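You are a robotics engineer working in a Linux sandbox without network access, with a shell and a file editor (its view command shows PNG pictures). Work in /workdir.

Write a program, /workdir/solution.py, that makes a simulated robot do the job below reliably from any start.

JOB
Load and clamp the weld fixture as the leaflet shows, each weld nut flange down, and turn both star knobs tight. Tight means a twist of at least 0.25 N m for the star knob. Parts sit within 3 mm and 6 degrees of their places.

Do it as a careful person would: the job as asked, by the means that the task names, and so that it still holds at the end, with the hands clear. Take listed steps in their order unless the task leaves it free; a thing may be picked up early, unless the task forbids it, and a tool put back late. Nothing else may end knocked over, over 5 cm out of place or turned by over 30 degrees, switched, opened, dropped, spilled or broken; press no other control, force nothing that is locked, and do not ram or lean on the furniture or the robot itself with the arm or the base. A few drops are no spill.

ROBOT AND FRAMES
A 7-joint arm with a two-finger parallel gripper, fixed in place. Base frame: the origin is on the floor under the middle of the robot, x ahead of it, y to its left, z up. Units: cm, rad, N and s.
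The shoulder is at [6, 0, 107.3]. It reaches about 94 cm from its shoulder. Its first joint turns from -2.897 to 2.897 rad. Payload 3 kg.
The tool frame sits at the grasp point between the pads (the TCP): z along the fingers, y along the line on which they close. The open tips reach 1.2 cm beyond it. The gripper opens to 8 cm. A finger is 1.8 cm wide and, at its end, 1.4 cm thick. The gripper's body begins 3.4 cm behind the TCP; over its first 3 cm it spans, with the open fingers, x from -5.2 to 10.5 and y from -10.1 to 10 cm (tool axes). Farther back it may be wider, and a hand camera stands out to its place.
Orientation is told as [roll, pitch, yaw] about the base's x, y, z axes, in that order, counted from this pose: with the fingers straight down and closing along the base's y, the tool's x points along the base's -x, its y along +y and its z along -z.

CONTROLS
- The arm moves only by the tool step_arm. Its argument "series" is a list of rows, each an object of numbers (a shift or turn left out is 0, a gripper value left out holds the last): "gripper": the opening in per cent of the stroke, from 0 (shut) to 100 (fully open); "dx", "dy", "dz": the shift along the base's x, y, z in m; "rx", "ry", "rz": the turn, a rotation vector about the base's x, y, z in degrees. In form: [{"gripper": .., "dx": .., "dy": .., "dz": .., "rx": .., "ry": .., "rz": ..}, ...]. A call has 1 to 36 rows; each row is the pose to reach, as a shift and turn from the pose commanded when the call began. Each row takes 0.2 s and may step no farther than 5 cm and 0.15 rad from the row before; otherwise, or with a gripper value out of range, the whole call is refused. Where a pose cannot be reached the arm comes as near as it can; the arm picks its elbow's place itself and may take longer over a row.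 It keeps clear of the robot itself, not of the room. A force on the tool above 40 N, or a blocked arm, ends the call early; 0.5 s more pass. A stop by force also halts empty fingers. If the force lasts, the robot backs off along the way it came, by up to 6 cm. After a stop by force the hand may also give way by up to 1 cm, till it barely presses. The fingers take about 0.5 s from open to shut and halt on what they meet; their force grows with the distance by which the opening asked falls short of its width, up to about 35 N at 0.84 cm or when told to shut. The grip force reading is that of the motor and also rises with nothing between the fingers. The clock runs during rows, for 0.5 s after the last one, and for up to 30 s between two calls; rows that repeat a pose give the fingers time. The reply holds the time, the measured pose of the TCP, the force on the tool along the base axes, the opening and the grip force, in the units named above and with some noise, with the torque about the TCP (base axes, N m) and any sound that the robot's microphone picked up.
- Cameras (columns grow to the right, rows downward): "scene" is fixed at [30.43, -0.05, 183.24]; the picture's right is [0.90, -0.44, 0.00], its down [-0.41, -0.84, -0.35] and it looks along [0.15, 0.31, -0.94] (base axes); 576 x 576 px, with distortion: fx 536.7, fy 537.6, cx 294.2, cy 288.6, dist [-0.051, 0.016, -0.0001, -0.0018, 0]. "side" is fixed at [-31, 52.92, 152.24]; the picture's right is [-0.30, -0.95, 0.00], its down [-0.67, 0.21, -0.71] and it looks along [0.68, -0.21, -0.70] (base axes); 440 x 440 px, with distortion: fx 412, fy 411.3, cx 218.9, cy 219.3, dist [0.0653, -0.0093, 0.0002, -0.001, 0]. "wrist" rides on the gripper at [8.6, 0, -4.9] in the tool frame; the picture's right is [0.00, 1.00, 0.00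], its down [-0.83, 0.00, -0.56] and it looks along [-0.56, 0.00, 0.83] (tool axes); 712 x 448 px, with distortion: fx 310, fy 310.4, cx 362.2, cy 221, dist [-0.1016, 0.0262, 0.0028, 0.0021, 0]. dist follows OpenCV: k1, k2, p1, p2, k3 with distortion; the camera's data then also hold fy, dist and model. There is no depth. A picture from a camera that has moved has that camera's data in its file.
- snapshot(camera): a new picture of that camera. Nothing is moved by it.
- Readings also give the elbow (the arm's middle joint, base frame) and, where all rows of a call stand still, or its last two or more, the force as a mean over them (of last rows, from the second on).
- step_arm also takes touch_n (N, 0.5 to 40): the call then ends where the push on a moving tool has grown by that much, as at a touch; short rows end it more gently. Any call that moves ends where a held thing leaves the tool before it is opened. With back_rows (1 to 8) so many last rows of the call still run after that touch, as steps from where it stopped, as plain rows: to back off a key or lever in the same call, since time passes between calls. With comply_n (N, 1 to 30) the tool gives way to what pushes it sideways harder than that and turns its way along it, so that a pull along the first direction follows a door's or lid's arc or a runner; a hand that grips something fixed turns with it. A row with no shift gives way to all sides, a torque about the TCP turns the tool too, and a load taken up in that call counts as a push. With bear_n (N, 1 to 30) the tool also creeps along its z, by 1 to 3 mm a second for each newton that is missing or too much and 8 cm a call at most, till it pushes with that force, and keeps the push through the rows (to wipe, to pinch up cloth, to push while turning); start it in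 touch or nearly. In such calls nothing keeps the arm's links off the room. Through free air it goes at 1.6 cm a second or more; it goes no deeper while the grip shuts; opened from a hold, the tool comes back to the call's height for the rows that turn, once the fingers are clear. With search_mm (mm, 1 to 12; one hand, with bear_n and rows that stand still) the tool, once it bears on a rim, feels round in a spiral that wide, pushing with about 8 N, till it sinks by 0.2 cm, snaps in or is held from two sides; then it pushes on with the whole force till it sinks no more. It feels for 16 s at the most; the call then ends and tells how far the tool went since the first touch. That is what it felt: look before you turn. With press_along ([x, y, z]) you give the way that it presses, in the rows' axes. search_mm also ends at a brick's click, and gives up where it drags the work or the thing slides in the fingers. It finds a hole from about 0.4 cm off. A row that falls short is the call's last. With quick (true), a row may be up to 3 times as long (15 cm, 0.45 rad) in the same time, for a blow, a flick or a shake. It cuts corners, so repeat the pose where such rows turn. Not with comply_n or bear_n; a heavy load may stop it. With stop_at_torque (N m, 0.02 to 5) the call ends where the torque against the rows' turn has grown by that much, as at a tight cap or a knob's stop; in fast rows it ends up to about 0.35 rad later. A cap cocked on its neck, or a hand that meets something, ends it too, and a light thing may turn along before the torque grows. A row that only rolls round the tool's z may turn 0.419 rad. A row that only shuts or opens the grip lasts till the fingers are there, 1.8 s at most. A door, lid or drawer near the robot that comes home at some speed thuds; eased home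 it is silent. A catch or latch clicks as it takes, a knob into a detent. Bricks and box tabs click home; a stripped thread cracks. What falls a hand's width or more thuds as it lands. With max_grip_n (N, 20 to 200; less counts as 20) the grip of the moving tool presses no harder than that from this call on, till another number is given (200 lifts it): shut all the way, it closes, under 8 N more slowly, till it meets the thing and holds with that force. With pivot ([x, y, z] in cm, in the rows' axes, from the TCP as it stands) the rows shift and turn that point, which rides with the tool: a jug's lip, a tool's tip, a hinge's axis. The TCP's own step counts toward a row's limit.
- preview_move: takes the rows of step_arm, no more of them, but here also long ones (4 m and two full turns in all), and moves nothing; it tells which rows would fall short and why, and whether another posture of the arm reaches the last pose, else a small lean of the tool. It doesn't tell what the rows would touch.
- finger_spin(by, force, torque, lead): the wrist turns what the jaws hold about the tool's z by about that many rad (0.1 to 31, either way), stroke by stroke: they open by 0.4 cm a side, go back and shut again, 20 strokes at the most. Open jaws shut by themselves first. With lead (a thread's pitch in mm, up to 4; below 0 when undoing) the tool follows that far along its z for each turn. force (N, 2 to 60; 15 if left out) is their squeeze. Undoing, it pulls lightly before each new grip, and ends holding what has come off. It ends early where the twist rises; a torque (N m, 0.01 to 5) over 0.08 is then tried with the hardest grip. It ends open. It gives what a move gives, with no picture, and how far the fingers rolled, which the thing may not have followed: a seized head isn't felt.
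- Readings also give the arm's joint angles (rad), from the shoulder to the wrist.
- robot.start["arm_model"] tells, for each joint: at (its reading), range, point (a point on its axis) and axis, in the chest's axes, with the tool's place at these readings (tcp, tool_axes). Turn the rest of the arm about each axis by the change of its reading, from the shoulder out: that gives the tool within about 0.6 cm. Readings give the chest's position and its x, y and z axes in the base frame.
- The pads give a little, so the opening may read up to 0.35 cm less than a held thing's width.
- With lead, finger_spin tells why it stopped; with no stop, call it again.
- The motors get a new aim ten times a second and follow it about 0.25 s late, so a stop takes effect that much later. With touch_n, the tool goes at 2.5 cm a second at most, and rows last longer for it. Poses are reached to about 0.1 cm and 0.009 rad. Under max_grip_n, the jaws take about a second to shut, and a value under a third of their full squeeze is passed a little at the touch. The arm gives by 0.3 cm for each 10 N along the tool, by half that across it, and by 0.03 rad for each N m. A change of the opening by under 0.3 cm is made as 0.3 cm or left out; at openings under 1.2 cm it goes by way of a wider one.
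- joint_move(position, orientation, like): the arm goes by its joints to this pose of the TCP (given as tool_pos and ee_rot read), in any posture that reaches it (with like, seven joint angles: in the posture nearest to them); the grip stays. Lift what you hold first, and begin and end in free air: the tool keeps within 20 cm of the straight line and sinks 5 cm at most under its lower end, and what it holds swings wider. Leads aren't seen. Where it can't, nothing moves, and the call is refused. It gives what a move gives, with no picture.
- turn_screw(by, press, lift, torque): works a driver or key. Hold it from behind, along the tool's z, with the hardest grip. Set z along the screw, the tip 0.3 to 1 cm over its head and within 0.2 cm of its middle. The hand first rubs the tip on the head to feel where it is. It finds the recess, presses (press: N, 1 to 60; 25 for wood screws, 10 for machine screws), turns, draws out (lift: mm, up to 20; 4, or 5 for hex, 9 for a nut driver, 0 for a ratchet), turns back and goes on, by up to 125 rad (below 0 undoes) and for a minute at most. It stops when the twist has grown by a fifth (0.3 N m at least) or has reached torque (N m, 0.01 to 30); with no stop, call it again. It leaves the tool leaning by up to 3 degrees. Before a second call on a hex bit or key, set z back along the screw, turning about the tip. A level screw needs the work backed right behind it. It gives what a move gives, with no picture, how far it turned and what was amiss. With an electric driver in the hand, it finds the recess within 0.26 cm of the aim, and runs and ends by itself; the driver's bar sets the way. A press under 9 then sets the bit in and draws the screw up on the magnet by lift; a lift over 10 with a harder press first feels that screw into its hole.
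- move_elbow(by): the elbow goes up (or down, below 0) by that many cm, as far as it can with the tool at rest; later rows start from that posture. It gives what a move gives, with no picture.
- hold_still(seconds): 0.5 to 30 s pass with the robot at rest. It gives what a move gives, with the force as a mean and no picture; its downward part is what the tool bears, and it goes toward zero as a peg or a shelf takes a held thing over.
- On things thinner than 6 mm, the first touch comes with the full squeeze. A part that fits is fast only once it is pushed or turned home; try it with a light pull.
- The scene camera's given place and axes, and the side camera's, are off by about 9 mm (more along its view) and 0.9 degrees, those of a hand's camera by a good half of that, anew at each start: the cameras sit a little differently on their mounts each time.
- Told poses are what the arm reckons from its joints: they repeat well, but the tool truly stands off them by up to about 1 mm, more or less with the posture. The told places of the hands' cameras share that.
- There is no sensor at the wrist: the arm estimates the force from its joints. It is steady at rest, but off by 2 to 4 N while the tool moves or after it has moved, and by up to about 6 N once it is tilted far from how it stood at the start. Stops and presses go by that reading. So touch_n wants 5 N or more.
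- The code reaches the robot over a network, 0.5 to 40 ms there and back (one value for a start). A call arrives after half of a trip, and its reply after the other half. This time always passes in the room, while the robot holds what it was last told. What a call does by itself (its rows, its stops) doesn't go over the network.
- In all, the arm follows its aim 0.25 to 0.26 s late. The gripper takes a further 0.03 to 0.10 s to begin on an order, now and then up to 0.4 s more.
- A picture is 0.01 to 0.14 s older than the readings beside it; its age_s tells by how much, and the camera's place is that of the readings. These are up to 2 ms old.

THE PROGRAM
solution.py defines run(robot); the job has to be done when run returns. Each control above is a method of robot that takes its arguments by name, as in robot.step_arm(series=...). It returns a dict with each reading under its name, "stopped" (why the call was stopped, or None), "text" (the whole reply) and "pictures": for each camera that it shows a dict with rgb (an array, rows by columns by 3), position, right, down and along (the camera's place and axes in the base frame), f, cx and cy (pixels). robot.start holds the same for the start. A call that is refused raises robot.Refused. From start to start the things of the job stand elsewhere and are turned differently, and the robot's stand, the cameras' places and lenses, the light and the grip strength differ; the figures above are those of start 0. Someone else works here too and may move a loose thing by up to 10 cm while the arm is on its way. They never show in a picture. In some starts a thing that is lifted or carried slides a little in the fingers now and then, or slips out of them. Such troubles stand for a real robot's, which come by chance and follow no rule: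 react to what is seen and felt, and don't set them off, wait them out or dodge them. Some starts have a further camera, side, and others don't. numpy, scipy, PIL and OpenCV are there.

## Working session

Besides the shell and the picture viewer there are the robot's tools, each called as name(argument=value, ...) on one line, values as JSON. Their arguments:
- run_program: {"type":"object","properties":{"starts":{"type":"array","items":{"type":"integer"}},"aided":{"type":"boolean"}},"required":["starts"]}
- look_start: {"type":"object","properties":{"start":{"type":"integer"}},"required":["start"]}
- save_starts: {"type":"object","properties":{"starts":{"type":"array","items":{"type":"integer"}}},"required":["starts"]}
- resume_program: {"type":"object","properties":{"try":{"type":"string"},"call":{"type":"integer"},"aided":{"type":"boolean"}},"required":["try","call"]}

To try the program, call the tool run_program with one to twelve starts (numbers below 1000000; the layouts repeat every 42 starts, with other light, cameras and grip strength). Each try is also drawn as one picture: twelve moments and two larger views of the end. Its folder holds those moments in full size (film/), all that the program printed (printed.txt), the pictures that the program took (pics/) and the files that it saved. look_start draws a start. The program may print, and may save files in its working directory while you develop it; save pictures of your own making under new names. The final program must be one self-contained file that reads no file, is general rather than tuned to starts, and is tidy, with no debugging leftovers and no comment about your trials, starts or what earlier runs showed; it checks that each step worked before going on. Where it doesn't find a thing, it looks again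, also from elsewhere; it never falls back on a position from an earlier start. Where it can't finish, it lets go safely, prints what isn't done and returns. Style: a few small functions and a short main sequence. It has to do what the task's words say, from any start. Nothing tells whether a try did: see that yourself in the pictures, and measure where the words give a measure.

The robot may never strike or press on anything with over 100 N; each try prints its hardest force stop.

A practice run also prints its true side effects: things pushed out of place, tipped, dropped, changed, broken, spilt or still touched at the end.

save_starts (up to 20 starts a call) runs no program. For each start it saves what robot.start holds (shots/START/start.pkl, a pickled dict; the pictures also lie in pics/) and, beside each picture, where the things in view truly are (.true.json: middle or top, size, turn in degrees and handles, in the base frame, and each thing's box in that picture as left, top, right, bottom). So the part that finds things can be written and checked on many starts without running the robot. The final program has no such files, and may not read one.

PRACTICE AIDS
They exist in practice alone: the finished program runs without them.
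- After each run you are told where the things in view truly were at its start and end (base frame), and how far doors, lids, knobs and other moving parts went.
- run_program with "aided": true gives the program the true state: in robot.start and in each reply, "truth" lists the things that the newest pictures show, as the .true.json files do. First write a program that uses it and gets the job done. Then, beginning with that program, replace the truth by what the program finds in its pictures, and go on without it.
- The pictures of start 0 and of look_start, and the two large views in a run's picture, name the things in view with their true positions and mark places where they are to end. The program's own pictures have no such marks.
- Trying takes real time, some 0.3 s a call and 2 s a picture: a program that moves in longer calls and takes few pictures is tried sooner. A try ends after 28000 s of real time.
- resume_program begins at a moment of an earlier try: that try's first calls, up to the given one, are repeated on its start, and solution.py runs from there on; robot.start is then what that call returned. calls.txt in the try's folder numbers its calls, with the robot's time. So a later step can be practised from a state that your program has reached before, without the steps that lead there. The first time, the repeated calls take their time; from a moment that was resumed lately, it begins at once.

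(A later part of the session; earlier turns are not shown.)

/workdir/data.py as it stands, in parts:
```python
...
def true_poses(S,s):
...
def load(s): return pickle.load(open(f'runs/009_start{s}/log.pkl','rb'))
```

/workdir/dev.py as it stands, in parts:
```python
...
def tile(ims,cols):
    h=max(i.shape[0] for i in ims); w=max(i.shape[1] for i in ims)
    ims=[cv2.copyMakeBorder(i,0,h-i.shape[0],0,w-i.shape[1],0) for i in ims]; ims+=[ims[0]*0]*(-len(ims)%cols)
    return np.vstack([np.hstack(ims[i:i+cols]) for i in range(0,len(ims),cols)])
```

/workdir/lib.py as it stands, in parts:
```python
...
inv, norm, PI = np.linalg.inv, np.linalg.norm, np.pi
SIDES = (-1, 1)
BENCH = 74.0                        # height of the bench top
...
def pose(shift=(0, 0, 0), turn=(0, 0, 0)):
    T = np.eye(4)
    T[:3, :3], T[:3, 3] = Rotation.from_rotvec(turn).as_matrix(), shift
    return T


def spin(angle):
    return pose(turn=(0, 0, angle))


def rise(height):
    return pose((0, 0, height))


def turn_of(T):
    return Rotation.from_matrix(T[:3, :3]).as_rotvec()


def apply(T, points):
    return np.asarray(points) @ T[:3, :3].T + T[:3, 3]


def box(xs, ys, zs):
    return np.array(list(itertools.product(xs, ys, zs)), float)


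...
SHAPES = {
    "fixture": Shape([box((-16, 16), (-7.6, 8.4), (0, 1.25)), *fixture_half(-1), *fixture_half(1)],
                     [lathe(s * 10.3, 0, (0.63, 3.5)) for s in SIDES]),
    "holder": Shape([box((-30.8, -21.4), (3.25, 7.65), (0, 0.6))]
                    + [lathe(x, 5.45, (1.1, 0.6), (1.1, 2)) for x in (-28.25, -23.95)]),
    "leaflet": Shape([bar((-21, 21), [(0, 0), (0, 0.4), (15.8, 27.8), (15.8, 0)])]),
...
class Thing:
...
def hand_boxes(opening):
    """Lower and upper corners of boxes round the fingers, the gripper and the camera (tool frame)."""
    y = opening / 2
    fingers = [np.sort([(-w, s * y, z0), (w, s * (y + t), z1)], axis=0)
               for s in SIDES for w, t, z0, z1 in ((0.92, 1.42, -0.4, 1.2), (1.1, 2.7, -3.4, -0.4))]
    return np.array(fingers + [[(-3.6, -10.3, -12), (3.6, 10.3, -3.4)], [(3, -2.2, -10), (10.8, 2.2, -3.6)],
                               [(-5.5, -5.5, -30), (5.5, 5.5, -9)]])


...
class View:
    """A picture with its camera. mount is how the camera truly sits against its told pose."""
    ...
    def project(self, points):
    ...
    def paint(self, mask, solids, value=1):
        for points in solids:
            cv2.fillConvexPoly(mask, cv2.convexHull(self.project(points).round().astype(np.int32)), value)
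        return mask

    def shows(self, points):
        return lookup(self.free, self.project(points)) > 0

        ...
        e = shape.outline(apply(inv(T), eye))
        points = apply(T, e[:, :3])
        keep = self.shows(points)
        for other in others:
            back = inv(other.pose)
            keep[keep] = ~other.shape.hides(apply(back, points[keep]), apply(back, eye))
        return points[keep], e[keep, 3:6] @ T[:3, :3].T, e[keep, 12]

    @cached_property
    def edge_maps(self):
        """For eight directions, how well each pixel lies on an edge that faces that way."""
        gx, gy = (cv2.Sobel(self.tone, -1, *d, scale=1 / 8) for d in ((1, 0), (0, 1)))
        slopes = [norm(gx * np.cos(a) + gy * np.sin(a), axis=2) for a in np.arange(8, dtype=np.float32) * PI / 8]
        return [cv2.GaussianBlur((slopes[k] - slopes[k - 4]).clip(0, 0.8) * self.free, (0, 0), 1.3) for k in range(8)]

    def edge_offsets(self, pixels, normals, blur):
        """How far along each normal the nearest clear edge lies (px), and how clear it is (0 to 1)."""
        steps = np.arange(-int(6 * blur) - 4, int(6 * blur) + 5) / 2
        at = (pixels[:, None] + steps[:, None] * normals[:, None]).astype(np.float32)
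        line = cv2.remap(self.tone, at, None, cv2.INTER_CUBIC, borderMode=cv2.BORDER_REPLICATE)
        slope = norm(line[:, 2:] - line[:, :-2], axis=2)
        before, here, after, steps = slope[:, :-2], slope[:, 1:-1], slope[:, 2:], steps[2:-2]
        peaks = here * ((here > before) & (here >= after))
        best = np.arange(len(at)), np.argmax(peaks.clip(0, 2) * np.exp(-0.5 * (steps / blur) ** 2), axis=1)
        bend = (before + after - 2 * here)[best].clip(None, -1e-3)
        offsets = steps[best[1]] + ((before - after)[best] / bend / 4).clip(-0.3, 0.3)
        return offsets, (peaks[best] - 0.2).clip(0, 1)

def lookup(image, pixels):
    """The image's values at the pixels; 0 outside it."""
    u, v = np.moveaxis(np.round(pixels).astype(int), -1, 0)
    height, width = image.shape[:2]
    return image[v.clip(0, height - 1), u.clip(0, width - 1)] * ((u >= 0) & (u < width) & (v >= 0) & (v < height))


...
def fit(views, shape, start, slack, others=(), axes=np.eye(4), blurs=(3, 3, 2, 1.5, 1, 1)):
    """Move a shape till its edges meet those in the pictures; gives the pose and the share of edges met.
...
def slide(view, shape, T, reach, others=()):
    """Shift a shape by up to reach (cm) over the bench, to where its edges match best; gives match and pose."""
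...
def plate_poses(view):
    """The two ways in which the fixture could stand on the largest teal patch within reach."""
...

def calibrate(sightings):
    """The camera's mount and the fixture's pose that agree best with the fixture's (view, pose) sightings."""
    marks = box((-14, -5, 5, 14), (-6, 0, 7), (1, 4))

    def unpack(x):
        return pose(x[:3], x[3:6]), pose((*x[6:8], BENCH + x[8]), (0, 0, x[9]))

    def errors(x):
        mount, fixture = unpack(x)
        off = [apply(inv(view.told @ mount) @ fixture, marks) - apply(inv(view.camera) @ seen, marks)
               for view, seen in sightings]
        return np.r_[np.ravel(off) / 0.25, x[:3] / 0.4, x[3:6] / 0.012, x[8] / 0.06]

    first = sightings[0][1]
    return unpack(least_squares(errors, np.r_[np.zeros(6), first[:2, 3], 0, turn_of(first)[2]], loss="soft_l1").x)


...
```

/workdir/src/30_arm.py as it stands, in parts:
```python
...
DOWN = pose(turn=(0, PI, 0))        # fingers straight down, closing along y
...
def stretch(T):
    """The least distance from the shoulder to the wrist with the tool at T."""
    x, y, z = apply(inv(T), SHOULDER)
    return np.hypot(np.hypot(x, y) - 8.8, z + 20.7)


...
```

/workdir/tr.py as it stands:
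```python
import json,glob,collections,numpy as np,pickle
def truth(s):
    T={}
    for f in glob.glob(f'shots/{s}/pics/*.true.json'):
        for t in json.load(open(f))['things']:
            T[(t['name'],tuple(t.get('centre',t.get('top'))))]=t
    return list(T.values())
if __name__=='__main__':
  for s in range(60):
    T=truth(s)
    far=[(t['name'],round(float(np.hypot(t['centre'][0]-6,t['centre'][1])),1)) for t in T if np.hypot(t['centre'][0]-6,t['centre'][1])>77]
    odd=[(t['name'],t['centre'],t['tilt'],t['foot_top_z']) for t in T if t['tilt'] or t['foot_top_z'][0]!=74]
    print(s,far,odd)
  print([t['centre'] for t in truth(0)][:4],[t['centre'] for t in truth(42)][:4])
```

```bash
cd /workdir && cat > t2.py <<'EOF'
import lib as S,numpy as np,cv2,data,dev
from lib import *
ims=[]
for s in (33,13,7):
    d=data.load(s); F=d['F']; V=[S.View(o['pictures']['wrist'],d['mount'],op) for tag,o,op in d['log']]
    im=np.full((448,712,3),255,np.uint8); print(s,F[:3,3].round(2),d['mount'][:3,3].round(2),np.degrees(turn_of(d['mount'])).round(2))
    for i,v in enumerate(V):
        E=[]
        for k,T,t in data.true_poses(S,s):
            sh=SHAPES[k]
            if k=='pillar' or not v.shows(apply(T,sh.corners)).all(): continue
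            T2,sc=fit([v],sh,slide(v,sh,T,.6)[1],(1,1,.001,.001,.001,.05))
            if sc<.55: continue
            a,b=v.project([apply(T,sh.middle),apply(T2,sh.middle)]); E.append((inv(F)@T2-inv(F)@T)[:2,3])
            cv2.arrowedLine(im,tuple(a.astype(int)),tuple((a+(b-a)*12).astype(int)),[(0,0,0),(0,0,255),(255,0,0)][(i>0)+(i>4)],1)
        T2,sc=fit([v],SHAPES['fixture'],F,(1,1,1,.04,.04,.04))
        print(' ',i,len(E),np.mean(E,0).round(2) if E else '',np.std(E,0).round(2) if E else '',(inv(F)@T2)[:3,3].round(2),np.degrees(turn_of(inv(F)@T2)).round(2),round(sc,2))
    ims.append(im)
cv2.imwrite('v/a.png',dev.tile(ims,2))
EOF
python t2.py; python -c "
import tr
print([t for t in tr.truth(33) if 'fix' in t['name']])"
```

```text
33 [56.57 19.99 74.09] [0.5  0.47 0.16] [ 0.11 -0.3  -0.04]
  0 11 [-0.13  0.31] [0.13 0.23] [-0.01  0.03 -0.07] [0.47 0.08 0.03] 0.77
  1 3 [ 0.03 -0.17] [0.13 0.23] [-0.08  0.01  0.02] [-0.09 -0.05 -0.07] 0.83
  2 4 [0.02 0.13] [0.12 0.22] [-0.01 -0.06  0.04] [0.13 0.04 0.05] 0.81
  3 4 [-0.18  0.32] [0.17 0.17] [-0.05 -0.01  0.04] [-0.06  0.29 -0.04] 0.83
  4 4 [-0.03  0.17] [0.12 0.17] [-0.04  0.06  0.07] [-0.04  0.14  0.06] 0.8
  5 5 [-0.05  0.22] [0.14 0.07] [0.07 0.01 0.04] [ 0.29 -0.04  0.04] 0.83
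  6 8 [-0.04  0.01] [0.1  0.14] [ 0.06 -0.33 -0.08] [ 0.21 -0.03 -0.  ] 0.73
  7 6 [0.05 0.13] [0.05 0.07] [ 0.01 -0.11  0.04] [ 0.26 -0.22  0.3 ] 0.85
  8 5 [-0.05  0.07] [0.15 0.21] [-0.16 -0.05  0.01] [-0.07  0.14  0.06] 0.77
  9 4 [0.02 0.14] [0.1  0.13] [-0.29  0.15 -0.13] [-0.2   0.12  0.32] 0.83
  10 5 [0.04 0.15] [0.15 0.17] [-0.15  0.31  0.04] [0.24 0.28 0.17] 0.87
13 [66.47  0.15 74.01] [-0.37 -0.1  -1.28] [-0.45  0.16  0.01]
  0 12 [-0.19  0.01] [0.05 0.09] [ 0.    0.04 -0.13] [0.68 0.01 0.01] 0.65
  1 4 [-0.16 -0.01] [0.04 0.02] [ 0.01 -0.01 -0.02] [-0.34  0.02  0.11] 0.69
  2 7 [-0.19 -0.03] [0.06 0.06] [-0.02 -0.03  0.03] [0.08 0.08 0.01] 0.65
  3 7 [-0.39  0.02] [0.19 0.07] [-0.04  0.02  0.07] [-0.21  0.21 -0.08] 0.69
  4 8 [-0.17 -0.04] [0.08 0.07] [ 0.02 -0.01  0.03] [-0.16  0.13 -0.05] 0.63
  5 7 [-0.26  0.02] [0.08 0.08] [-0.02  0.03 -0.04] [0.43 0.24 0.17] 0.69
  6 6 [-0.15 -0.04] [0.05 0.04] [ 0.06 -0.04 -0.09] [0.31 0.01 0.  ] 0.66
  7 5 [-0.15 -0.05] [0.05 0.04] [-0.04 -0.07 -0.07] [-0.01  0.27  0.08] 0.7
  8 8 [-0.22  0.02] [0.06 0.06] [-0.05  0.04  0.  ] [0.1  0.11 0.09] 0.64
  9 5 [-0.07 -0.07] [0.06 0.06] [0.04 0.01 0.03] [-0.14 -0.    0.03] 0.69
  10 4 [-0.16  0.  ] [0.03 0.05] [-0.1   0.06  0.1 ] [0.35 0.28 0.12] 0.66
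7 [66.46  4.89 74.01] [-0.11  0.21 -0.6 ] [ 0.04  0.97 -0.28]
  0 14 [ 0.12 -0.03] [0.05 0.16] [ 0.02  0.03 -0.12] [0.22 0.12 0.04] 0.81
  1 6 [ 0.19 -0.1 ] [0.08 0.09] [ 0.02 -0.01  0.05] [-0.11 -0.14  0.03] 0.82
  2 5 [ 0.06 -0.08] [0.03 0.12] [-0.02 -0.04  0.01] [-0.09  0.06  0.02] 0.82
  3 6 [0.1 0.1] [0.2  0.11] [-0.04 -0.01  0.04] [-0.24  0.15 -0.04] 0.84
  4 6 [ 0.1  -0.04] [0.07 0.12] [0.01 0.01 0.03] [-0.22  0.   -0.05] 0.81
  5 10 [ 0.11 -0.03] [0.05 0.13] [ 0.03  0.   -0.  ] [0.16 0.07 0.03] 0.87
  6 8 [ 0.12 -0.07] [0.06 0.06] [ 0.07 -0.11 -0.12] [ 0.03  0.03 -0.01] 0.78
  7 8 [ 0.07 -0.04] [0.04 0.07] [-0.01 -0.09 -0.04] [ 0.   -0.    0.03] 0.87
  8 8 [ 0.08 -0.06] [0.04 0.1 ] [-0.02 -0.05  0.01] [-0.14  0.18  0.03] 0.8
  9 5 [ 0.08 -0.07] [0.03 0.05] [-0.12  0.04  0.02] [-0.14  0.26  0.11] 0.82
  10 7 [ 0.14 -0.05] [0.03 0.09] [-0.06  0.1  -0.  ] [0.14 0.13 0.07] 0.88
[]
```

View /workdir/v/a.png

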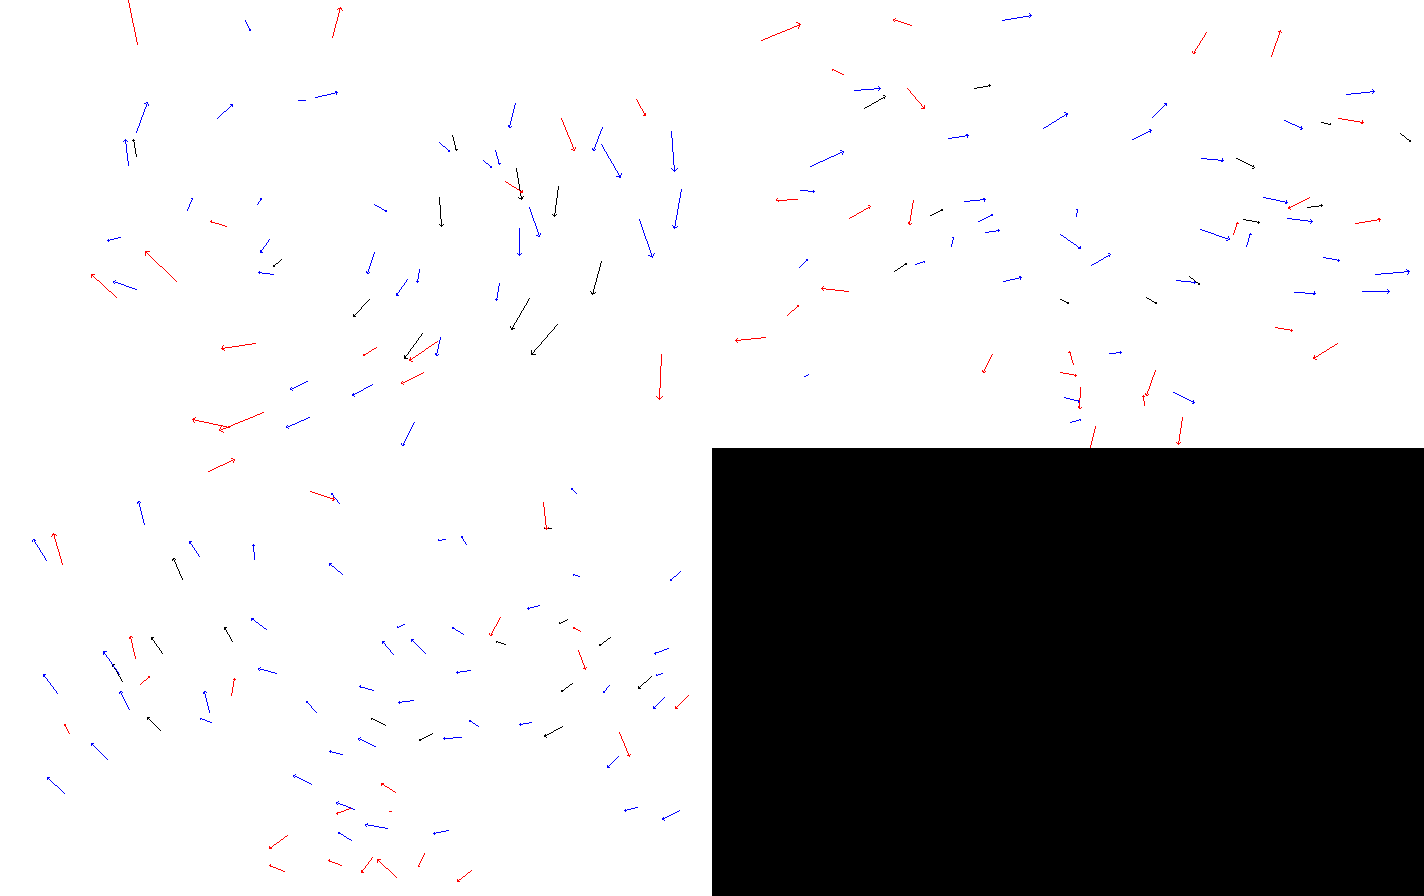

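```bash
cd /workdir && python - <<'EOF'
p='src/20_vision.py'; s=open(p).read()
a=s.index('def calibrate')
s=s[:a]+'''def calibrate(sightings):
    """The camera's mount and the fixture's pose that agree best with the fixture's (view, pose) sightings."""
    marks = box((-14, -7, 0, 7, 14), (-6, 0, 7), (1, 4))
    shown = [(view, marks[view.shows(apply(seen, marks))], inv(view.camera) @ seen) for view, seen in sightings]

    def unpack(x):
        return pose(x[:3], x[3:6]), pose((*x[6:8], BENCH + x[8]), (0, 0, x[9]))

    def errors(x):
        mount, fixture = unpack(x)
        off = [apply(inv(view.told @ mount) @ fixture, points) - apply(seen, points) for view, points, seen in shown]
        return np.r_[np.vstack(off).ravel() / 0.25, x[:3] / 0.4, x[3:6] / 0.012, x[8] / 0.06]

    first = sightings[0][1]
    return unpack(least_squares(errors, np.r_[np.zeros(6), first[:2, 3], 0, turn_of(first)[2]], loss="soft_l1").x)
'''
open(p,'w').write(s)
EOF
cat src/10* src/20* src/25* > lib.py; cat > t2.py <<'EOF'
import lib as S,numpy as np,cv2,data,dev,pickle
from lib import *
out={}
for s in data.STARTS:
    d=data.load(s); F=d['F']; m=d['mount']
    V=[S.View(o['pictures']['wrist'],m,op) for tag,o,op in d['log']]
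    Sg=[(v,fit([v],SHAPES['fixture'],slide(v,SHAPES['fixture'],F,1)[1],(1,1,1,.04,.04,.04))) for v in V]
    m2,F2=calibrate([(v,T) for v,(T,sc) in Sg if sc>.55]); out[s]=(m2,F2)
    r=[]
    for mm in (m,m2):
      E=[]
      for tag,o,op in d['log']:
        v=S.View(o['pictures']['wrist'],mm,op)
        for k,T,t in data.true_poses(S,s):
            sh=SHAPES[k]
            if k=='pillar' or t['tilt'] or not v.shows(apply(T,sh.corners)).all(): continue
            T2,sc=fit([v],sh,slide(v,sh,T,.6)[1],(1,1,.001,.001,.001,.05))
            if sc>.55: E.append((T2-T)[:2,3])
      r+=[np.mean(E,0).round(2),np.std(E,0).round(2)]
    print(s,*r,round(np.degrees(turn_of(F))[2],2),round(np.degrees(turn_of(F2))[2],2),round(F2[2,3],2),(m2-m)[:3,3].round(2))
pickle.dump(out,open('cal2.pkl','wb'))
EOF
python t2.py
```

```text
3 [0.02 0.09] [0.06 0.06] [0.02 0.08] [0.05 0.05] -45.1 -44.99 74.0 [-0.01 -0.02 -0.02]
4 [-0.01  0.02] [0.09 0.11] [-0.   -0.01] [0.07 0.1 ] -90.23 -90.05 74.01 [-0.01  0.01 -0.01]
7 [-0.04 -0.11] [0.12 0.08] [-0.04 -0.11] [0.06 0.08] -90.25 -90.08 74.02 [ 0.   -0.01 -0.01]
8 [-0.06 -0.01] [0.05 0.06] [-0.05 -0.01] [0.06 0.06] -44.92 -44.94 74.02 [ 0.01 -0.02 -0.01]
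10 [-0.05  0.03] [0.06 0.07] [-0.05  0.01] [0.05 0.06] -90.11 -90.02 74.0 [ 0.03  0.01 -0.02]
13 [-0.01  0.2 ] [0.07 0.11] [-0.02  0.18] [0.07 0.11] -90.09 -89.97 74.02 [ 0.03 -0.   -0.01]
14 [0.08 0.02] [0.16 0.11] [0.08 0.01] [0.06 0.06] -90.44 -90.08 74.0 [-0.02  0.   -0.01]
26 [-0.03 -0.08] [0.05 0.06] [-0.03 -0.09] [0.07 0.06] -90.04 -90.08 74.0 [0.03 0.01 0.  ]
33 [0.15 0.04] [0.21 0.14] [0.09 0.05] [0.08 0.08] -90.55 -90.05 74.04 [-0.06  0.05  0.07]
36 [-0.06 -0.02] [0.09 0.09] [-0.02 -0.  ] [0.07 0.06] -44.76 -45.02 74.02 [ 0.07 -0.02 -0.02]
```

```bash
cd /workdir && cat > src/25_find.py <<'EOF'


# ---------------------------------------------------------------- finding things

KINDS = {"steel": ("pillar", "doubler", "cleat", "pin"), "brass": ("strap", "bracket", "nut"),
         "copper": ("block",), "red": ("knob",)}
COLOUR = {kind: colour for colour, kinds in KINDS.items() for kind in kinds}
PERIOD = dict(pillar=PI, doubler=PI, block=PI, nut=PI / 3, knob=PI / 3, pin=PI / 12,
              strap=2 * PI, bracket=2 * PI, cleat=2 * PI)       # turns that leave a part as it was
GRID = np.dstack(np.meshgrid(np.arange(-64, 64, 0.4), np.arange(-36, 36, 0.4), 0)).reshape(-1, 3)
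GRID_SIZE = (180, 320)


def covered(view, things, margin):
    mask = view.paint(np.zeros_like(view.free), [points for thing in things for points in thing.solids])
    return cv2.dilate(mask, np.ones((2 * margin + 1,) * 2)) > 0


def coloured(views, colour, points, known):
    """Which of the points have the colour in the pictures where no known thing accounts for it."""
    hits = seen = 0
    for view in views:
        rest = (view.free > 0) & ~covered(view, known, 3)
        pixels = view.project(points)
        hits, seen = hits + lookup(view.colours[colour] & rest, pixels), seen + lookup(rest, pixels)
    return (hits > 0.7 * seen) & (hits >= min(2, len(views)))


def bench_top(views, known):
    """Which cells of the grid round the fixture lie on the bench."""
    cells = coloured(views, "bench", apply(known[0].pose, GRID), known).reshape(GRID_SIZE).astype(np.uint8)
    cells = cv2.morphologyEx(cells, cv2.MORPH_OPEN, np.ones((5, 5)))
    labels = cv2.connectedComponents(cells)[1]
    hull = cv2.convexHull(np.argwhere(labels == np.bincount(labels[cells > 0]).argmax())[:, ::-1])
    return cv2.erode(cv2.fillConvexPoly(np.zeros_like(cells), hull, 1), np.ones((7, 7))).ravel() > 0


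def likeness(views, thing, others):
    """How well a thing's edges and colour match the pictures (0 to 1)."""
    scores = []
    for view in views:
        T, edges = fit([view], thing.shape, thing.pose, (0.1, 0.1, 0.05, 0.005, 0.005, 0.02), others, blurs=(2, 1, 1))
        here, colour = [Thing(thing.kind, T)], view.colours[COLOUR[thing.kind]]
        rest = (view.free > 0) & ~covered(view, others, 2)
        inside = colour[covered(view, here, 0) & rest]
        outside = colour[covered(view, here, 7) & ~covered(view, here, 3) & rest]
        fill, spill = (inside.sum() + 7) / (len(inside) + 10), outside.sum() / (len(outside) + 10)
        scores.append(edges * min(fill + 0.1, 1) * (1 - spill))
    return np.mean(scores)


def resting_poses(kind, seed, yaw, tumbled):
    """The ways in which a part may stand, or also lie, with its middle over the seed."""
    shape, tips = SHAPES[kind], [(0, 0, 0)]
    if kind == "pin":
        tips += [(0.45, 0, 0), (1.45, 0, 0)]
    elif tumbled:
        tips += [(PI, 0, 0), (PI / 2, 0, 0), (-PI / 2, 0, 0), (0, PI / 2, 0), (0, -PI / 2, 0)]
    for tip in tips:
        turns = np.arange(0, 2 * PI if any(tip) else PERIOD[kind], PI if kind == "pillar" else PI / 8)
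        for turn, shift in itertools.product(turns, (-9, 0, 9) if kind == "pillar" else (0,)):
            T = spin(yaw + turn) @ pose((shift, 0, 0), tip) @ pose(-shape.middle)
            yield pose((*seed[:2], BENCH - apply(T, shape.corners)[:, 2].min())) @ T


def identify(views, kind, seed, yaw, others, tumbled):
    """The pose in which a part of this kind explains the pictures round the seed best, with its score."""
    shape, found = SHAPES[kind], []
    slack = (1, 1, 0.4, 0.2, 0.2, 0.3) if tumbled or kind == "pin" else (1, 1, 0.05, 0.005, 0.005, 0.3)
    starts = [slide(views[0], shape, T, 1.2 + shape.radius / 4, others) for T in resting_poses(kind, seed, yaw, tumbled)]
    for _, start in sorted(starts, key=lambda s: -s[0])[:10 if tumbled else 5]:
        thing = Thing(kind, fit(views, shape, start, slack, others, blurs=(3, 2, 1.5, 1))[0])
        found.append((likeness(views, thing, others) + 0.03 * thing.pose[2, 2], thing))
    return max(found, key=lambda f: f[0])


def thickest(cells):
    """Which cells make up the ridge of the thickest patch."""
    mask = cv2.morphologyEx(cells.reshape(GRID_SIZE).astype(np.uint8), cv2.MORPH_CLOSE, np.ones((5, 5)))
    depth = cv2.distanceTransform(mask, cv2.DIST_L2, 5)
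    labels = cv2.connectedComponents((depth > max(0.7 * depth.max(), 1.2)).astype(np.uint8))[1].ravel()
    return (labels == labels[depth.argmax()]) & (labels > 0)


def find_parts(views, known, wanted, area, tumbled=False):
    """Look for parts of the wanted kinds in the area's cells, among what the known things don't explain."""
    found, wanted = [], list(wanted)
    for colour, height in [*itertools.product(KINDS, [0.6]), ("steel", 1.8), *itertools.product(KINDS, [3.2])]:
        points, todo = apply(known[0].pose @ rise(height), GRID), area.copy()
        for _ in range(16):
            kinds = [kind for kind in KINDS[colour] if kind in wanted]
            if not kinds:
                break
            todo[todo] = coloured(views, colour, points[todo], known + found)
            ridge = thickest(todo)
            if not ridge.any():
                break
            seed = points[ridge].mean(0)
            todo &= ~ridge & (norm(points - seed, axis=1) > 1.2)
            along = np.linalg.svd(points[ridge] - seed, full_matrices=False)[2][0]
            around = seed + box((-2.5, 2.5), (-2.5, 2.5), (0, 2))
            near = sorted(views, key=lambda v: norm(v.camera[:3, 3] - seed) - 80 * v.shows(around).mean())[:3]
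            near = [view for view in near if view.shows([seed])[0]] or near
            c = [identify(near, kind, seed, np.arctan2(along[1], along[0]), known + found, tumbled) for kind in kinds]
            score, thing = max(c, key=lambda f: f[0])
            thing.score=score; thing.second=sorted([0]+[x[0] for x in c])[-2]
            if score > 0.45:
                found.append(thing)
                wanted.remove(thing.kind)
            else: print('   ',colour, apply(inv(known[0].pose), seed).round(1), thing.kind, round(score, 2))
    return found


def find_leaflet(views, fixture):
    shape = SHAPES["leaflet"]
    starts = [slide(views[0], shape, fixture.pose @ pose((x, y, 0), (0, 0, yaw)), 3, [fixture])
              for x in range(-20, 21, 4) for y in range(8, 29, 4) for yaw in (-0.09, 0, 0.09)]
    fits = [fit(views, shape, T, (3, 3, 0.05, 0.002, 0.002, 0.1), [fixture], blurs=(6, 3, 2, 1.5))
            for _, T in sorted(starts, key=lambda s: -s[0])[:8]]
    return Thing("leaflet", max(fits, key=lambda f: f[1])[0], loose=False)
EOF
python - <<'EOF'
p='/workdir/src/20_vision.py'; s=open(p).read()
s=s.replace('''    @cached_property
    def edge_maps''','''    @cached_property
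    def colours(self):
        """Which pixels have each of the parts' colours, judged against the bench."""
        r, g, b = np.moveaxis(np.log(cv2.GaussianBlur(self.rgb, (0, 0), 1) + 6), 2, 0)
        bench = (abs(r - g) < 0.2) & (b - g < -0.03) & (b - g > -0.4) & (g > 4) & (self.free > 0)
        red, blue, light = (c - np.median(c[bench]) if bench.any() else c for c in (r - g, b - g, g))
        return {"steel": (red > -0.48) & (red < 0.05) & ((blue - red > 0.14) | (light < -1) | (g > 5.52)),
                "brass": blue < -0.25, "copper": (red > 0.2) & (red < 0.62) & (blue > -0.42) & (blue < 0.05),
                "red": (red > 0.6) & (blue > -0.4), "bench": (abs(red) < 0.1) & (abs(blue) < 0.1)}

    @cached_property
    def edge_maps''')
open(p,'w').write(s)
EOF
cat > tfind.py <<'EOF'
import sys,time,os,pickle
import lib as S,numpy as np,cv2,data,dev
from lib import *
CAL=pickle.load(open('cal2.pkl','rb'))
ALL=['pin']*2+['block','pillar','bracket']+['doubler','cleat','strap','knob','nut','nut']*2
for s in map(int,sys.argv[1:]) if sys.argv[1:] else data.STARTS:
    d=data.load(s); m,F=CAL[s]; V=[S.View(o['pictures']['wrist'],m,op) for tag,o,op in d['log']]
    t0=time.time(); fx=Thing('fixture',F); lf=find_leaflet(V,fx); t1=time.time()
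    Fi=inv(F)
    K=[fx,Thing('holder',F),lf]; area=bench_top(V,K); found=find_parts(V,K,ALL,area)
    tp=data.true_poses(S,s); out=[]
    for t in found:
        sc=t.score
        c=[(norm(apply(T,t.shape.middle)-t.middle),i) for i,(k,T,_) in enumerate(tp) if k==t.kind]
        if (not c or min(c)[0]>1) and t.kind=='knob': continue
        if not c or min(c)[0]>1: out.append(f'EXTRA {t.kind} {sc:.2f} {apply(Fi,t.middle).round(1)}'); continue
        e,i=min(c); k,T,tt=tp.pop(i); yaw=np.arctan2((inv(T)@t.pose)[1,0],(inv(T)@t.pose)[0,0])
        yaw=(yaw+PERIOD[k]/2)%PERIOD[k]-PERIOD[k]/2; tilt=np.degrees(np.arccos(t.pose[2,2]))
        out.append(f'{k[:3]} {sc*100:.0f}'+(f'/{t.second*100:.0f}' if t.second>.33 else '')+(f' e{e:.2f}' if e>.3 else '')+(f' YAW{np.degrees(yaw):.0f}' if abs(yaw)>.08 and k!='pin' else '')+(f' tilt{tilt:.0f}' if tilt>4 else ''))
    print(s,f'{time.time()-t1:.0f}s',len(found),'|'.join(out),'MISSING' if tp else '',*[(k,apply(Fi,T[:3,3]).round(1)) for k,T,_ in tp])
EOF
cat src/10* src/20* src/25* > lib.py
export OMP_NUM_THREADS=1 OPENBLAS_NUM_THREADS=1; python tfind.py 3 4 7 8 10 > a.txt & python tfind.py 13 14 26 33 36 > b.txt; wait; cat a.txt b.txt | cut -c1-420 | head -50
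```

```text
3 13s 17 pil 81|dou 76|dou 74|cle 65|cle 59|pin 63|pin 64|bra 67|str 83|str 82|nut 73|nut 62|nut 54 YAW-5|nut 58|blo 66|kno 77 
    brass [-34.8  15.9   0.6] nut 0.08
4 15s 17 pil 84|dou 88|dou 67|cle 68|cle 76|pin 70|str 90|bra 63|str 91|nut 80|nut 76|nut 77|nut 75|blo 74|kno 79|pin 76 
7 14s 17 pil 86|dou 87|dou 85|cle 85|cle 86|pin 77|str 92|bra 75|str 93|nut 80|nut 80|nut 81|nut 73|blo 73|kno 85|pin 76 
8 12s 16 pil 86|dou 78|dou 79|cle 72|cle 69|pin 75|bra 65|str 95|str 88|nut 91|nut 75|nut 72|nut 84|blo 80|kno 80 MISSING ('pin', array([-27.6,   3.6,   0.6]))
10 12s 17 pil 89|dou 84|cle 82|cle 77|dou 78|pin 77|pin 69|bra 88|str 94|str 94|nut 80|nut 86|nut 81|nut 80|blo 77|kno 77 
13 14s 17 pil 80|dou 67|dou 66|cle 46|cle 70|pin 62|bra 71|str 89|str 88|nut 62|nut 63|nut 69|nut 73|blo 57|kno 74|pin 58 
14 14s 17 pil 74|dou 81|dou 74|cle 70|cle 66|pin 68|bra 72|str 90|str 87|nut 82|nut 79|nut 72|nut 75|blo 72|kno 78|pin 70 
26 14s 17 pil 81|dou 89|dou 90|cle 82|cle 82|pin 71 tilt25|pin 70|bra 79|str 92|str 87|nut 85|nut 82|nut 82|nut 75|blo 76|kno 80 
    steel [  3.6 -24.4   3.2] cleat 0.04
33 13s 15 pil 86|dou 83|dou 86|cle 63|pin 71|bra 73|str 88|str 84|nut 75|nut 82|nut 69 YAW-5|blo 64|kno 78|pin 67 MISSING ('cleat', array([43.1, -9.9, -0. ])) ('nut', array([-47.1, -13.4,  -0. ]))
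36 12s 17 pil 81|dou 80|dou 73|cle 79|cle 65|pin 69 tilt25|pin 66|bra 70|str 82|str 79|nut 73|nut 74|nut 68|nut 61|blo 63|kno 68 
```

```bash
cd /workdir && ls runs runs/007_start0 runs/007_start0/film | head -60 | tr '\n' ' '; cat > t2.py <<'EOF'
import lib as S,numpy as np,cv2,data,dev,pickle,glob
from lib import *
exec(open('src/30_arm.py').read())
ims=[]
for s in range(60):
    st=pickle.load(open(f'shots/{s}/start.pkl','rb'))
    T=pose(st['tool_pos'],Rotation.from_euler('xyz',st['ee_rot']).as_rotvec())@DOWN
    for c in ('side','scene'):
        v=View(st['pictures'][c])
        P=apply(T,np.array([(0,0,1),(0,10,-5),(0,-10,-5),(10,0,-6)]))
        if v.shows(P).all() and len(ims)<6:
            u=v.project([apply(T,(0,0,-6))])[0]; z=5
            im=cv2.resize(cv2.getRectSubPix(v.rgb.astype(np.uint8),(130,130),tuple(u)),None,fx=z,fy=z,interpolation=2)[...,::-1].copy()
            ims.append(im); print(s,c)
cv2.imwrite('v/a.png',dev.tile(ims,3)) if ims else print('none')
EOF
python t2.py
```

```text
runs: 002_start1 005_start0 006_start0 007_start0 008_start0 008_start26 008_start3 008_start8 009_start10 009_start13 009_start14 009_start26 009_start3 009_start33 009_start36 009_start4 009_start7 009_start8  runs/007_start0: calls.txt film film.png log.pkl pics printed.txt solution.py  runs/007_start0/film: 00_0s.png 01_21s.png 02_33s.png 03_55s.png 04_67s.png 05_89s.png 06_103s.png 07_125s.png 08_139s.png 09_172s.png 10_195s.png 11_227s.png 0 side
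1 side
1 scene
2 side
2 scene
3 side
```

View /workdir/v/a.png

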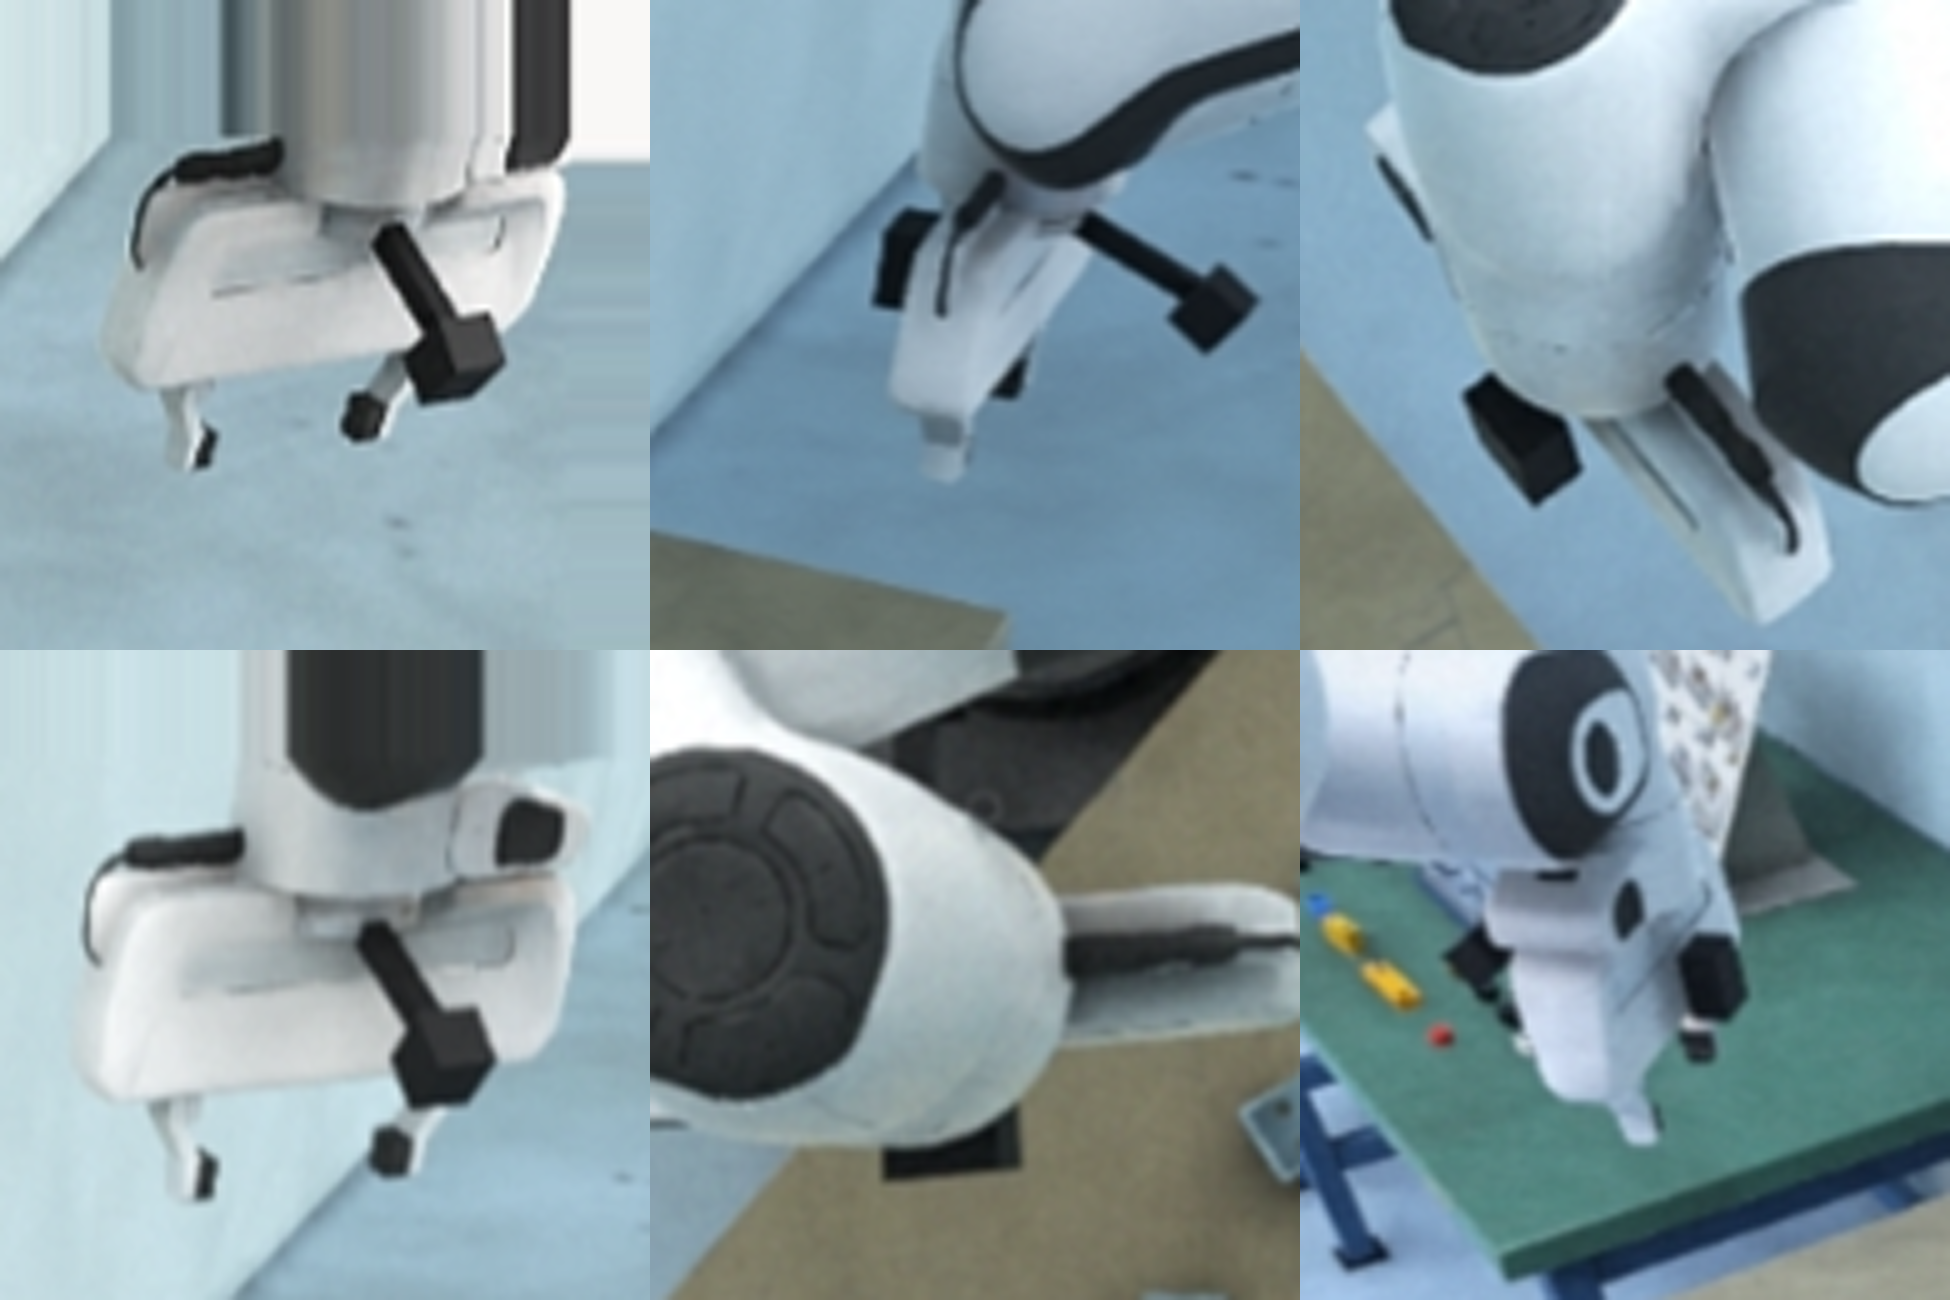

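```bash
cd /workdir && python - <<'EOF'
p='src/10_geometry.py'; s=open(p).read()
a=s.index('    return np.array(fingers +')
s=s[:a]+'''    return np.array(fingers + [[(-3.2, -10.4, -12), (3.2, 10.4, -3.4)], [(3, -2.2, -11), (10.8, 2.2, -3.4)],
                               [(-5.4, -3, -10), (-3, 3, -3.4)], [(-7.5, -7.5, -30), (7.5, 7.5, -12)]])
'''
s=s.replace("the fingers, the gripper and the camera (tool frame)","the fingers, gripper, camera and wrist (tool frame)")
open(p,'w').write(s)
p='src/25_find.py'; s=open(p).read()
s=s.replace("def thickest(cells):","def thickest(cells, least):").replace("max(0.7 * depth.max(), 1.2)","max(0.7 * depth.max(), least)").replace("ridge = thickest(todo)","ridge = thickest(todo, 1.2 if height < 3 else 0.5)")
open(p,'w').write(s)
EOF
cat > src/35_plan.py <<'EOF'


# ---------------------------------------------------------------- planning

# Where a part is held: (degrees about its axis at which the jaws close, width there, points for the TCP).
GRIPS = {
    "pin": [(a, 1.2, [(0, 0, 3.4)]) for a in range(0, 180, 15)],
    "block": [(90, 2.96, [(0, 0, 2.7)]), (0, 3.94, [(0, 0, 2.7)])],
    "pillar": [(90, 3.56, [(0, 0, 1.75)])],
    "doubler": [(90, 4.16, [(0, 0, 1.7)]), (0, 6, [(0, 0, 1.5)])],
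    "nut": [(a, 1.72, [(0, 0, 1.5)]) for a in (30, 90, 150)],
    "bracket": [(90, 4.16, [(0, 0, 1.5)]), (0, 3.4, [(0, 0, 1.5)])],
    "cleat": [(0, 3.6, [(0, -0.7, 1.5)]), (90, 3.35, [(0, 0.08, 1.3)])],
    "strap": [(0, 2, [(0, -1.1, 1.5), (0, 0, 1.5), (0, -2.2, 1.5)])],
    "knob": [(a, 3.55, [(0, 0, 2)]) for a in (30, 90, 150)],
}
REACH = 71.6


@dataclass
class Grasp:
    tool: np.ndarray                # the tool's pose in the part's frame
    width: float
    play: float                     # room between each open jaw and the part

    @property
    def opening(self):
        return min(self.width + 2 * self.play, 8)


class Space:
    """Tells how near the hand, and what it holds, come to the things."""

    def __init__(self, things):
        self.cloud = np.vstack([apply(thing.pose, thing.shape.skin) for thing in things])

    def gap(self, T, boxes):
        corners = apply(T, np.vstack([box(*b.T) for b in boxes]))
        near = self.cloud[np.all((self.cloud > corners.min(0) - 2) & (self.cloud < corners.max(0) + 2), axis=1)]
        p = apply(inv(T), near)[:, None]
        gaps = norm(np.maximum(boxes[:, 0] - p, p - boxes[:, 1]).clip(0), axis=2)
        return min(gaps.min(initial=2), 3 * (corners[:, 2].min() - BENCH))

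    def room(self, path, opening, held=None):
        """The least gap along the tool poses; below zero where one is out of reach."""
        if any(stretch(T) > REACH for T in path):
            return -1
        gaps = [self.gap(T, hand_boxes(opening)) for T in path]
        if held:
            bounds = np.array([[held.shape.corners.min(0), held.shape.corners.max(0)]])
            gaps += [self.gap(T @ held.pose, bounds) for T in path]
        return min(gaps)


def grasps(thing, leans):
    """Ways to hold a part as it lies, with the fingers leaning about the line on which they close."""
    for (angle, width, points), side in itertools.product(GRIPS[thing.kind], SIDES):
        y = thing.pose[:3, :3] @ [side * np.cos(np.radians(angle)), side * np.sin(np.radians(angle)), 0]
        if abs(y[2]) > 0.3:
            continue
        x = np.cross(y, [0, 0, -1]) / np.hypot(*y[:2])
        for point, lean in itertools.product(points, leans):
            T = pose(apply(thing.pose, point))
            T[:3, :3] = np.c_[x, y, np.cross(x, y)]
            T = T @ pose(turn=(0, lean, 0))
            T = rise(max(0, BENCH + 0.22 - apply(T, box((-0.92, 0.92), (-width / 2, width / 2), [1.2]))[:, 2].min())) @ T
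            for play in (0.6, 0.3):
                yield Grasp(inv(thing.pose) @ T, width, play)
EOF
cat > layouts.py <<'EOF'
# offline worlds from the saved scene/side pictures, corrected by the true part places
import lib as S,numpy as np,cv2,data,dev,pickle
from lib import *
W={}; ims=[]
for s in range(42):
    st=pickle.load(open(f'shots/{s}/start.pkl','rb')); tp=data.true_poses(S,s); V=[]
    for c in ('scene','side'):
        pic=st['pictures'][c]; v=View(pic)
        import json
        tt=json.load(open(f'shots/{s}/pics/000_{c}.true.json'))['things']
        tt=[t for t in tt if t['name'] in data.NAMES and t['name']!='hinge pillar']
        if len(tt)<5: continue
        P=np.array([t['centre'] for t in tt]); U=np.array([[(t['box'][0]+t['box'][2])/2-.5,(t['box'][1]+t['box'][3])/2-.5] for t in tt])
        def f(x): v.camera=v.told@pose(x[:3],x[3:]); return np.r_[(v.project(P)-U).ravel()/.7,x[:3]/.7,x[3:]/.012]
        f(least_squares(f,np.zeros(6),loss='soft_l1').x); V.append(v)
    c=[fit(V,SHAPES['fixture'],slide(v,SHAPES['fixture'],T,3)[1],(2,2,.02,.001,.001,.2)) for v in V for T in plate_poses(v)]
    F,sc=max(c,key=lambda x:x[1]); fx=Thing('fixture',F); lf=find_leaflet(V,fx)
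    W[s]=dict(F=F,leaflet=lf.pose,parts=[(k,T) for k,T,t in tp])
    print(s,round(sc,2),round(np.degrees(turn_of(F)[2]),1),(inv(F)@lf.pose)[:2,3].round(1),end=' | ')
pickle.dump(W,open('layouts.pkl','wb'))
EOF
cat src/10* src/20* src/25* src/30* src/35* > lib.py; time python layouts.py
```

```text
0 0.86 -45.0 [-9.8 14.5] | 1 0.83 -89.9 [-9.6 13.1] | 2 0.81 -45.0 [-8.6 18.2] | 3 0.8 -44.9 [-2.7  7.8] | 4 0.76 -89.9 [ 1.2 14.6] | 5 0.78 -45.0 [ 8.  18.6] | Traceback (most recent call last):
  File "/workdir/layouts.py", line 13, in <module>
    P=np.array([t['centre'] for t in tt]); U=np.array([[(t['box'][0]+t['box'][2])/2-.5,(t['box'][1]+t['box'][3])/2-.5] for t in tt])
                                                         ~^^^^^^^
KeyError: 'box'

real	0m11.730s
user	0m11.814s
sys	0m0.084s
```

```bash
cd /workdir && sed -i "s/if t\['name'\] in data.NAMES and/if 'box' in t and t['name'] in data.NAMES and/" layouts.py && time python layouts.py
```

```text
0 0.86 -45.0 [-9.8 14.5] | 1 0.83 -89.9 [-9.6 13.1] | 2 0.81 -45.0 [-8.6 18.2] | 3 0.8 -44.9 [-2.7  7.8] | 4 0.76 -89.9 [ 1.2 14.6] | 5 0.78 -45.0 [ 8.  18.6] | 6 0.61 -45.0 [-2.1 20.3] | 7 0.76 -90.1 [-2.7 19. ] | 8 0.81 -45.1 [ 2.  20.8] | 9 0.59 -45.1 [-3.2 19.8] | 10 0.85 -90.1 [-0.6 16.7] | 11 0.82 -44.9 [ 8.3 18.2] | 12 0.84 -45.1 [ 1.6 20.6] | 13 0.82 -90.0 [ 1.6 17.6] | 14 0.81 -90.1 [-6.1 20. ] | 15 0.8 -45.1 [-3.1 18.2] | 16 0.74 -45.0 [-3.8 19.7] | 17 0.82 -45.1 [-0.9 19.6] | 18 0.81 -45.1 [ 1.6 17.5] | 19 0.81 -45.0 [ 3.  18.2] | 20 0.62 -45.0 [-3.7 18.9] | 21 0.79 -45.0 [ 8.3 18.9] | 22 0.61 -44.9 [10.9 12.7] | 23 0.81 -45.0 [-3.  20.2] | 24 0.83 -45.0 [-0.8 15.3] | 25 0.78 -44.9 [ 6.8 15.1] | 26 0.8 -90.0 [-0.8 16. ] | 27 0.76 -45.0 [-11.2  11.1] | 28 0.79 -45.1 [-2.9 18.5] | 29 0.8 -90.0 [-0.8 17.7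] | 30 0.8 -45.0 [ 1.3 20.5] | 31 0.8 -90.1 [-7.1 18.3] | 32 0.7 -45.0 [-5.3 19.1] | 33 0.56 -90.1 [-10.5  16.6] | 34 0.86 -45.0 [ 0.9 17.8] | 35 0.81 -45.0 [ 5.6 18. ] | 36 0.8 -45.0 [ 5.5 17.9] | 37 0.8 -45.1 [-2.3 18.3] | 38 0.81 -45.0 [ 4.5 19.1] | 39 0.85 -45.1 [ 2.8 20.3] | 40 0.78 -90.0 [-2.7 17.5] | 41 0.81 -45.1 [-0.8 18.6] | 
real	1m16.152s
user	1m16.182s
sys	0m0.132s
```

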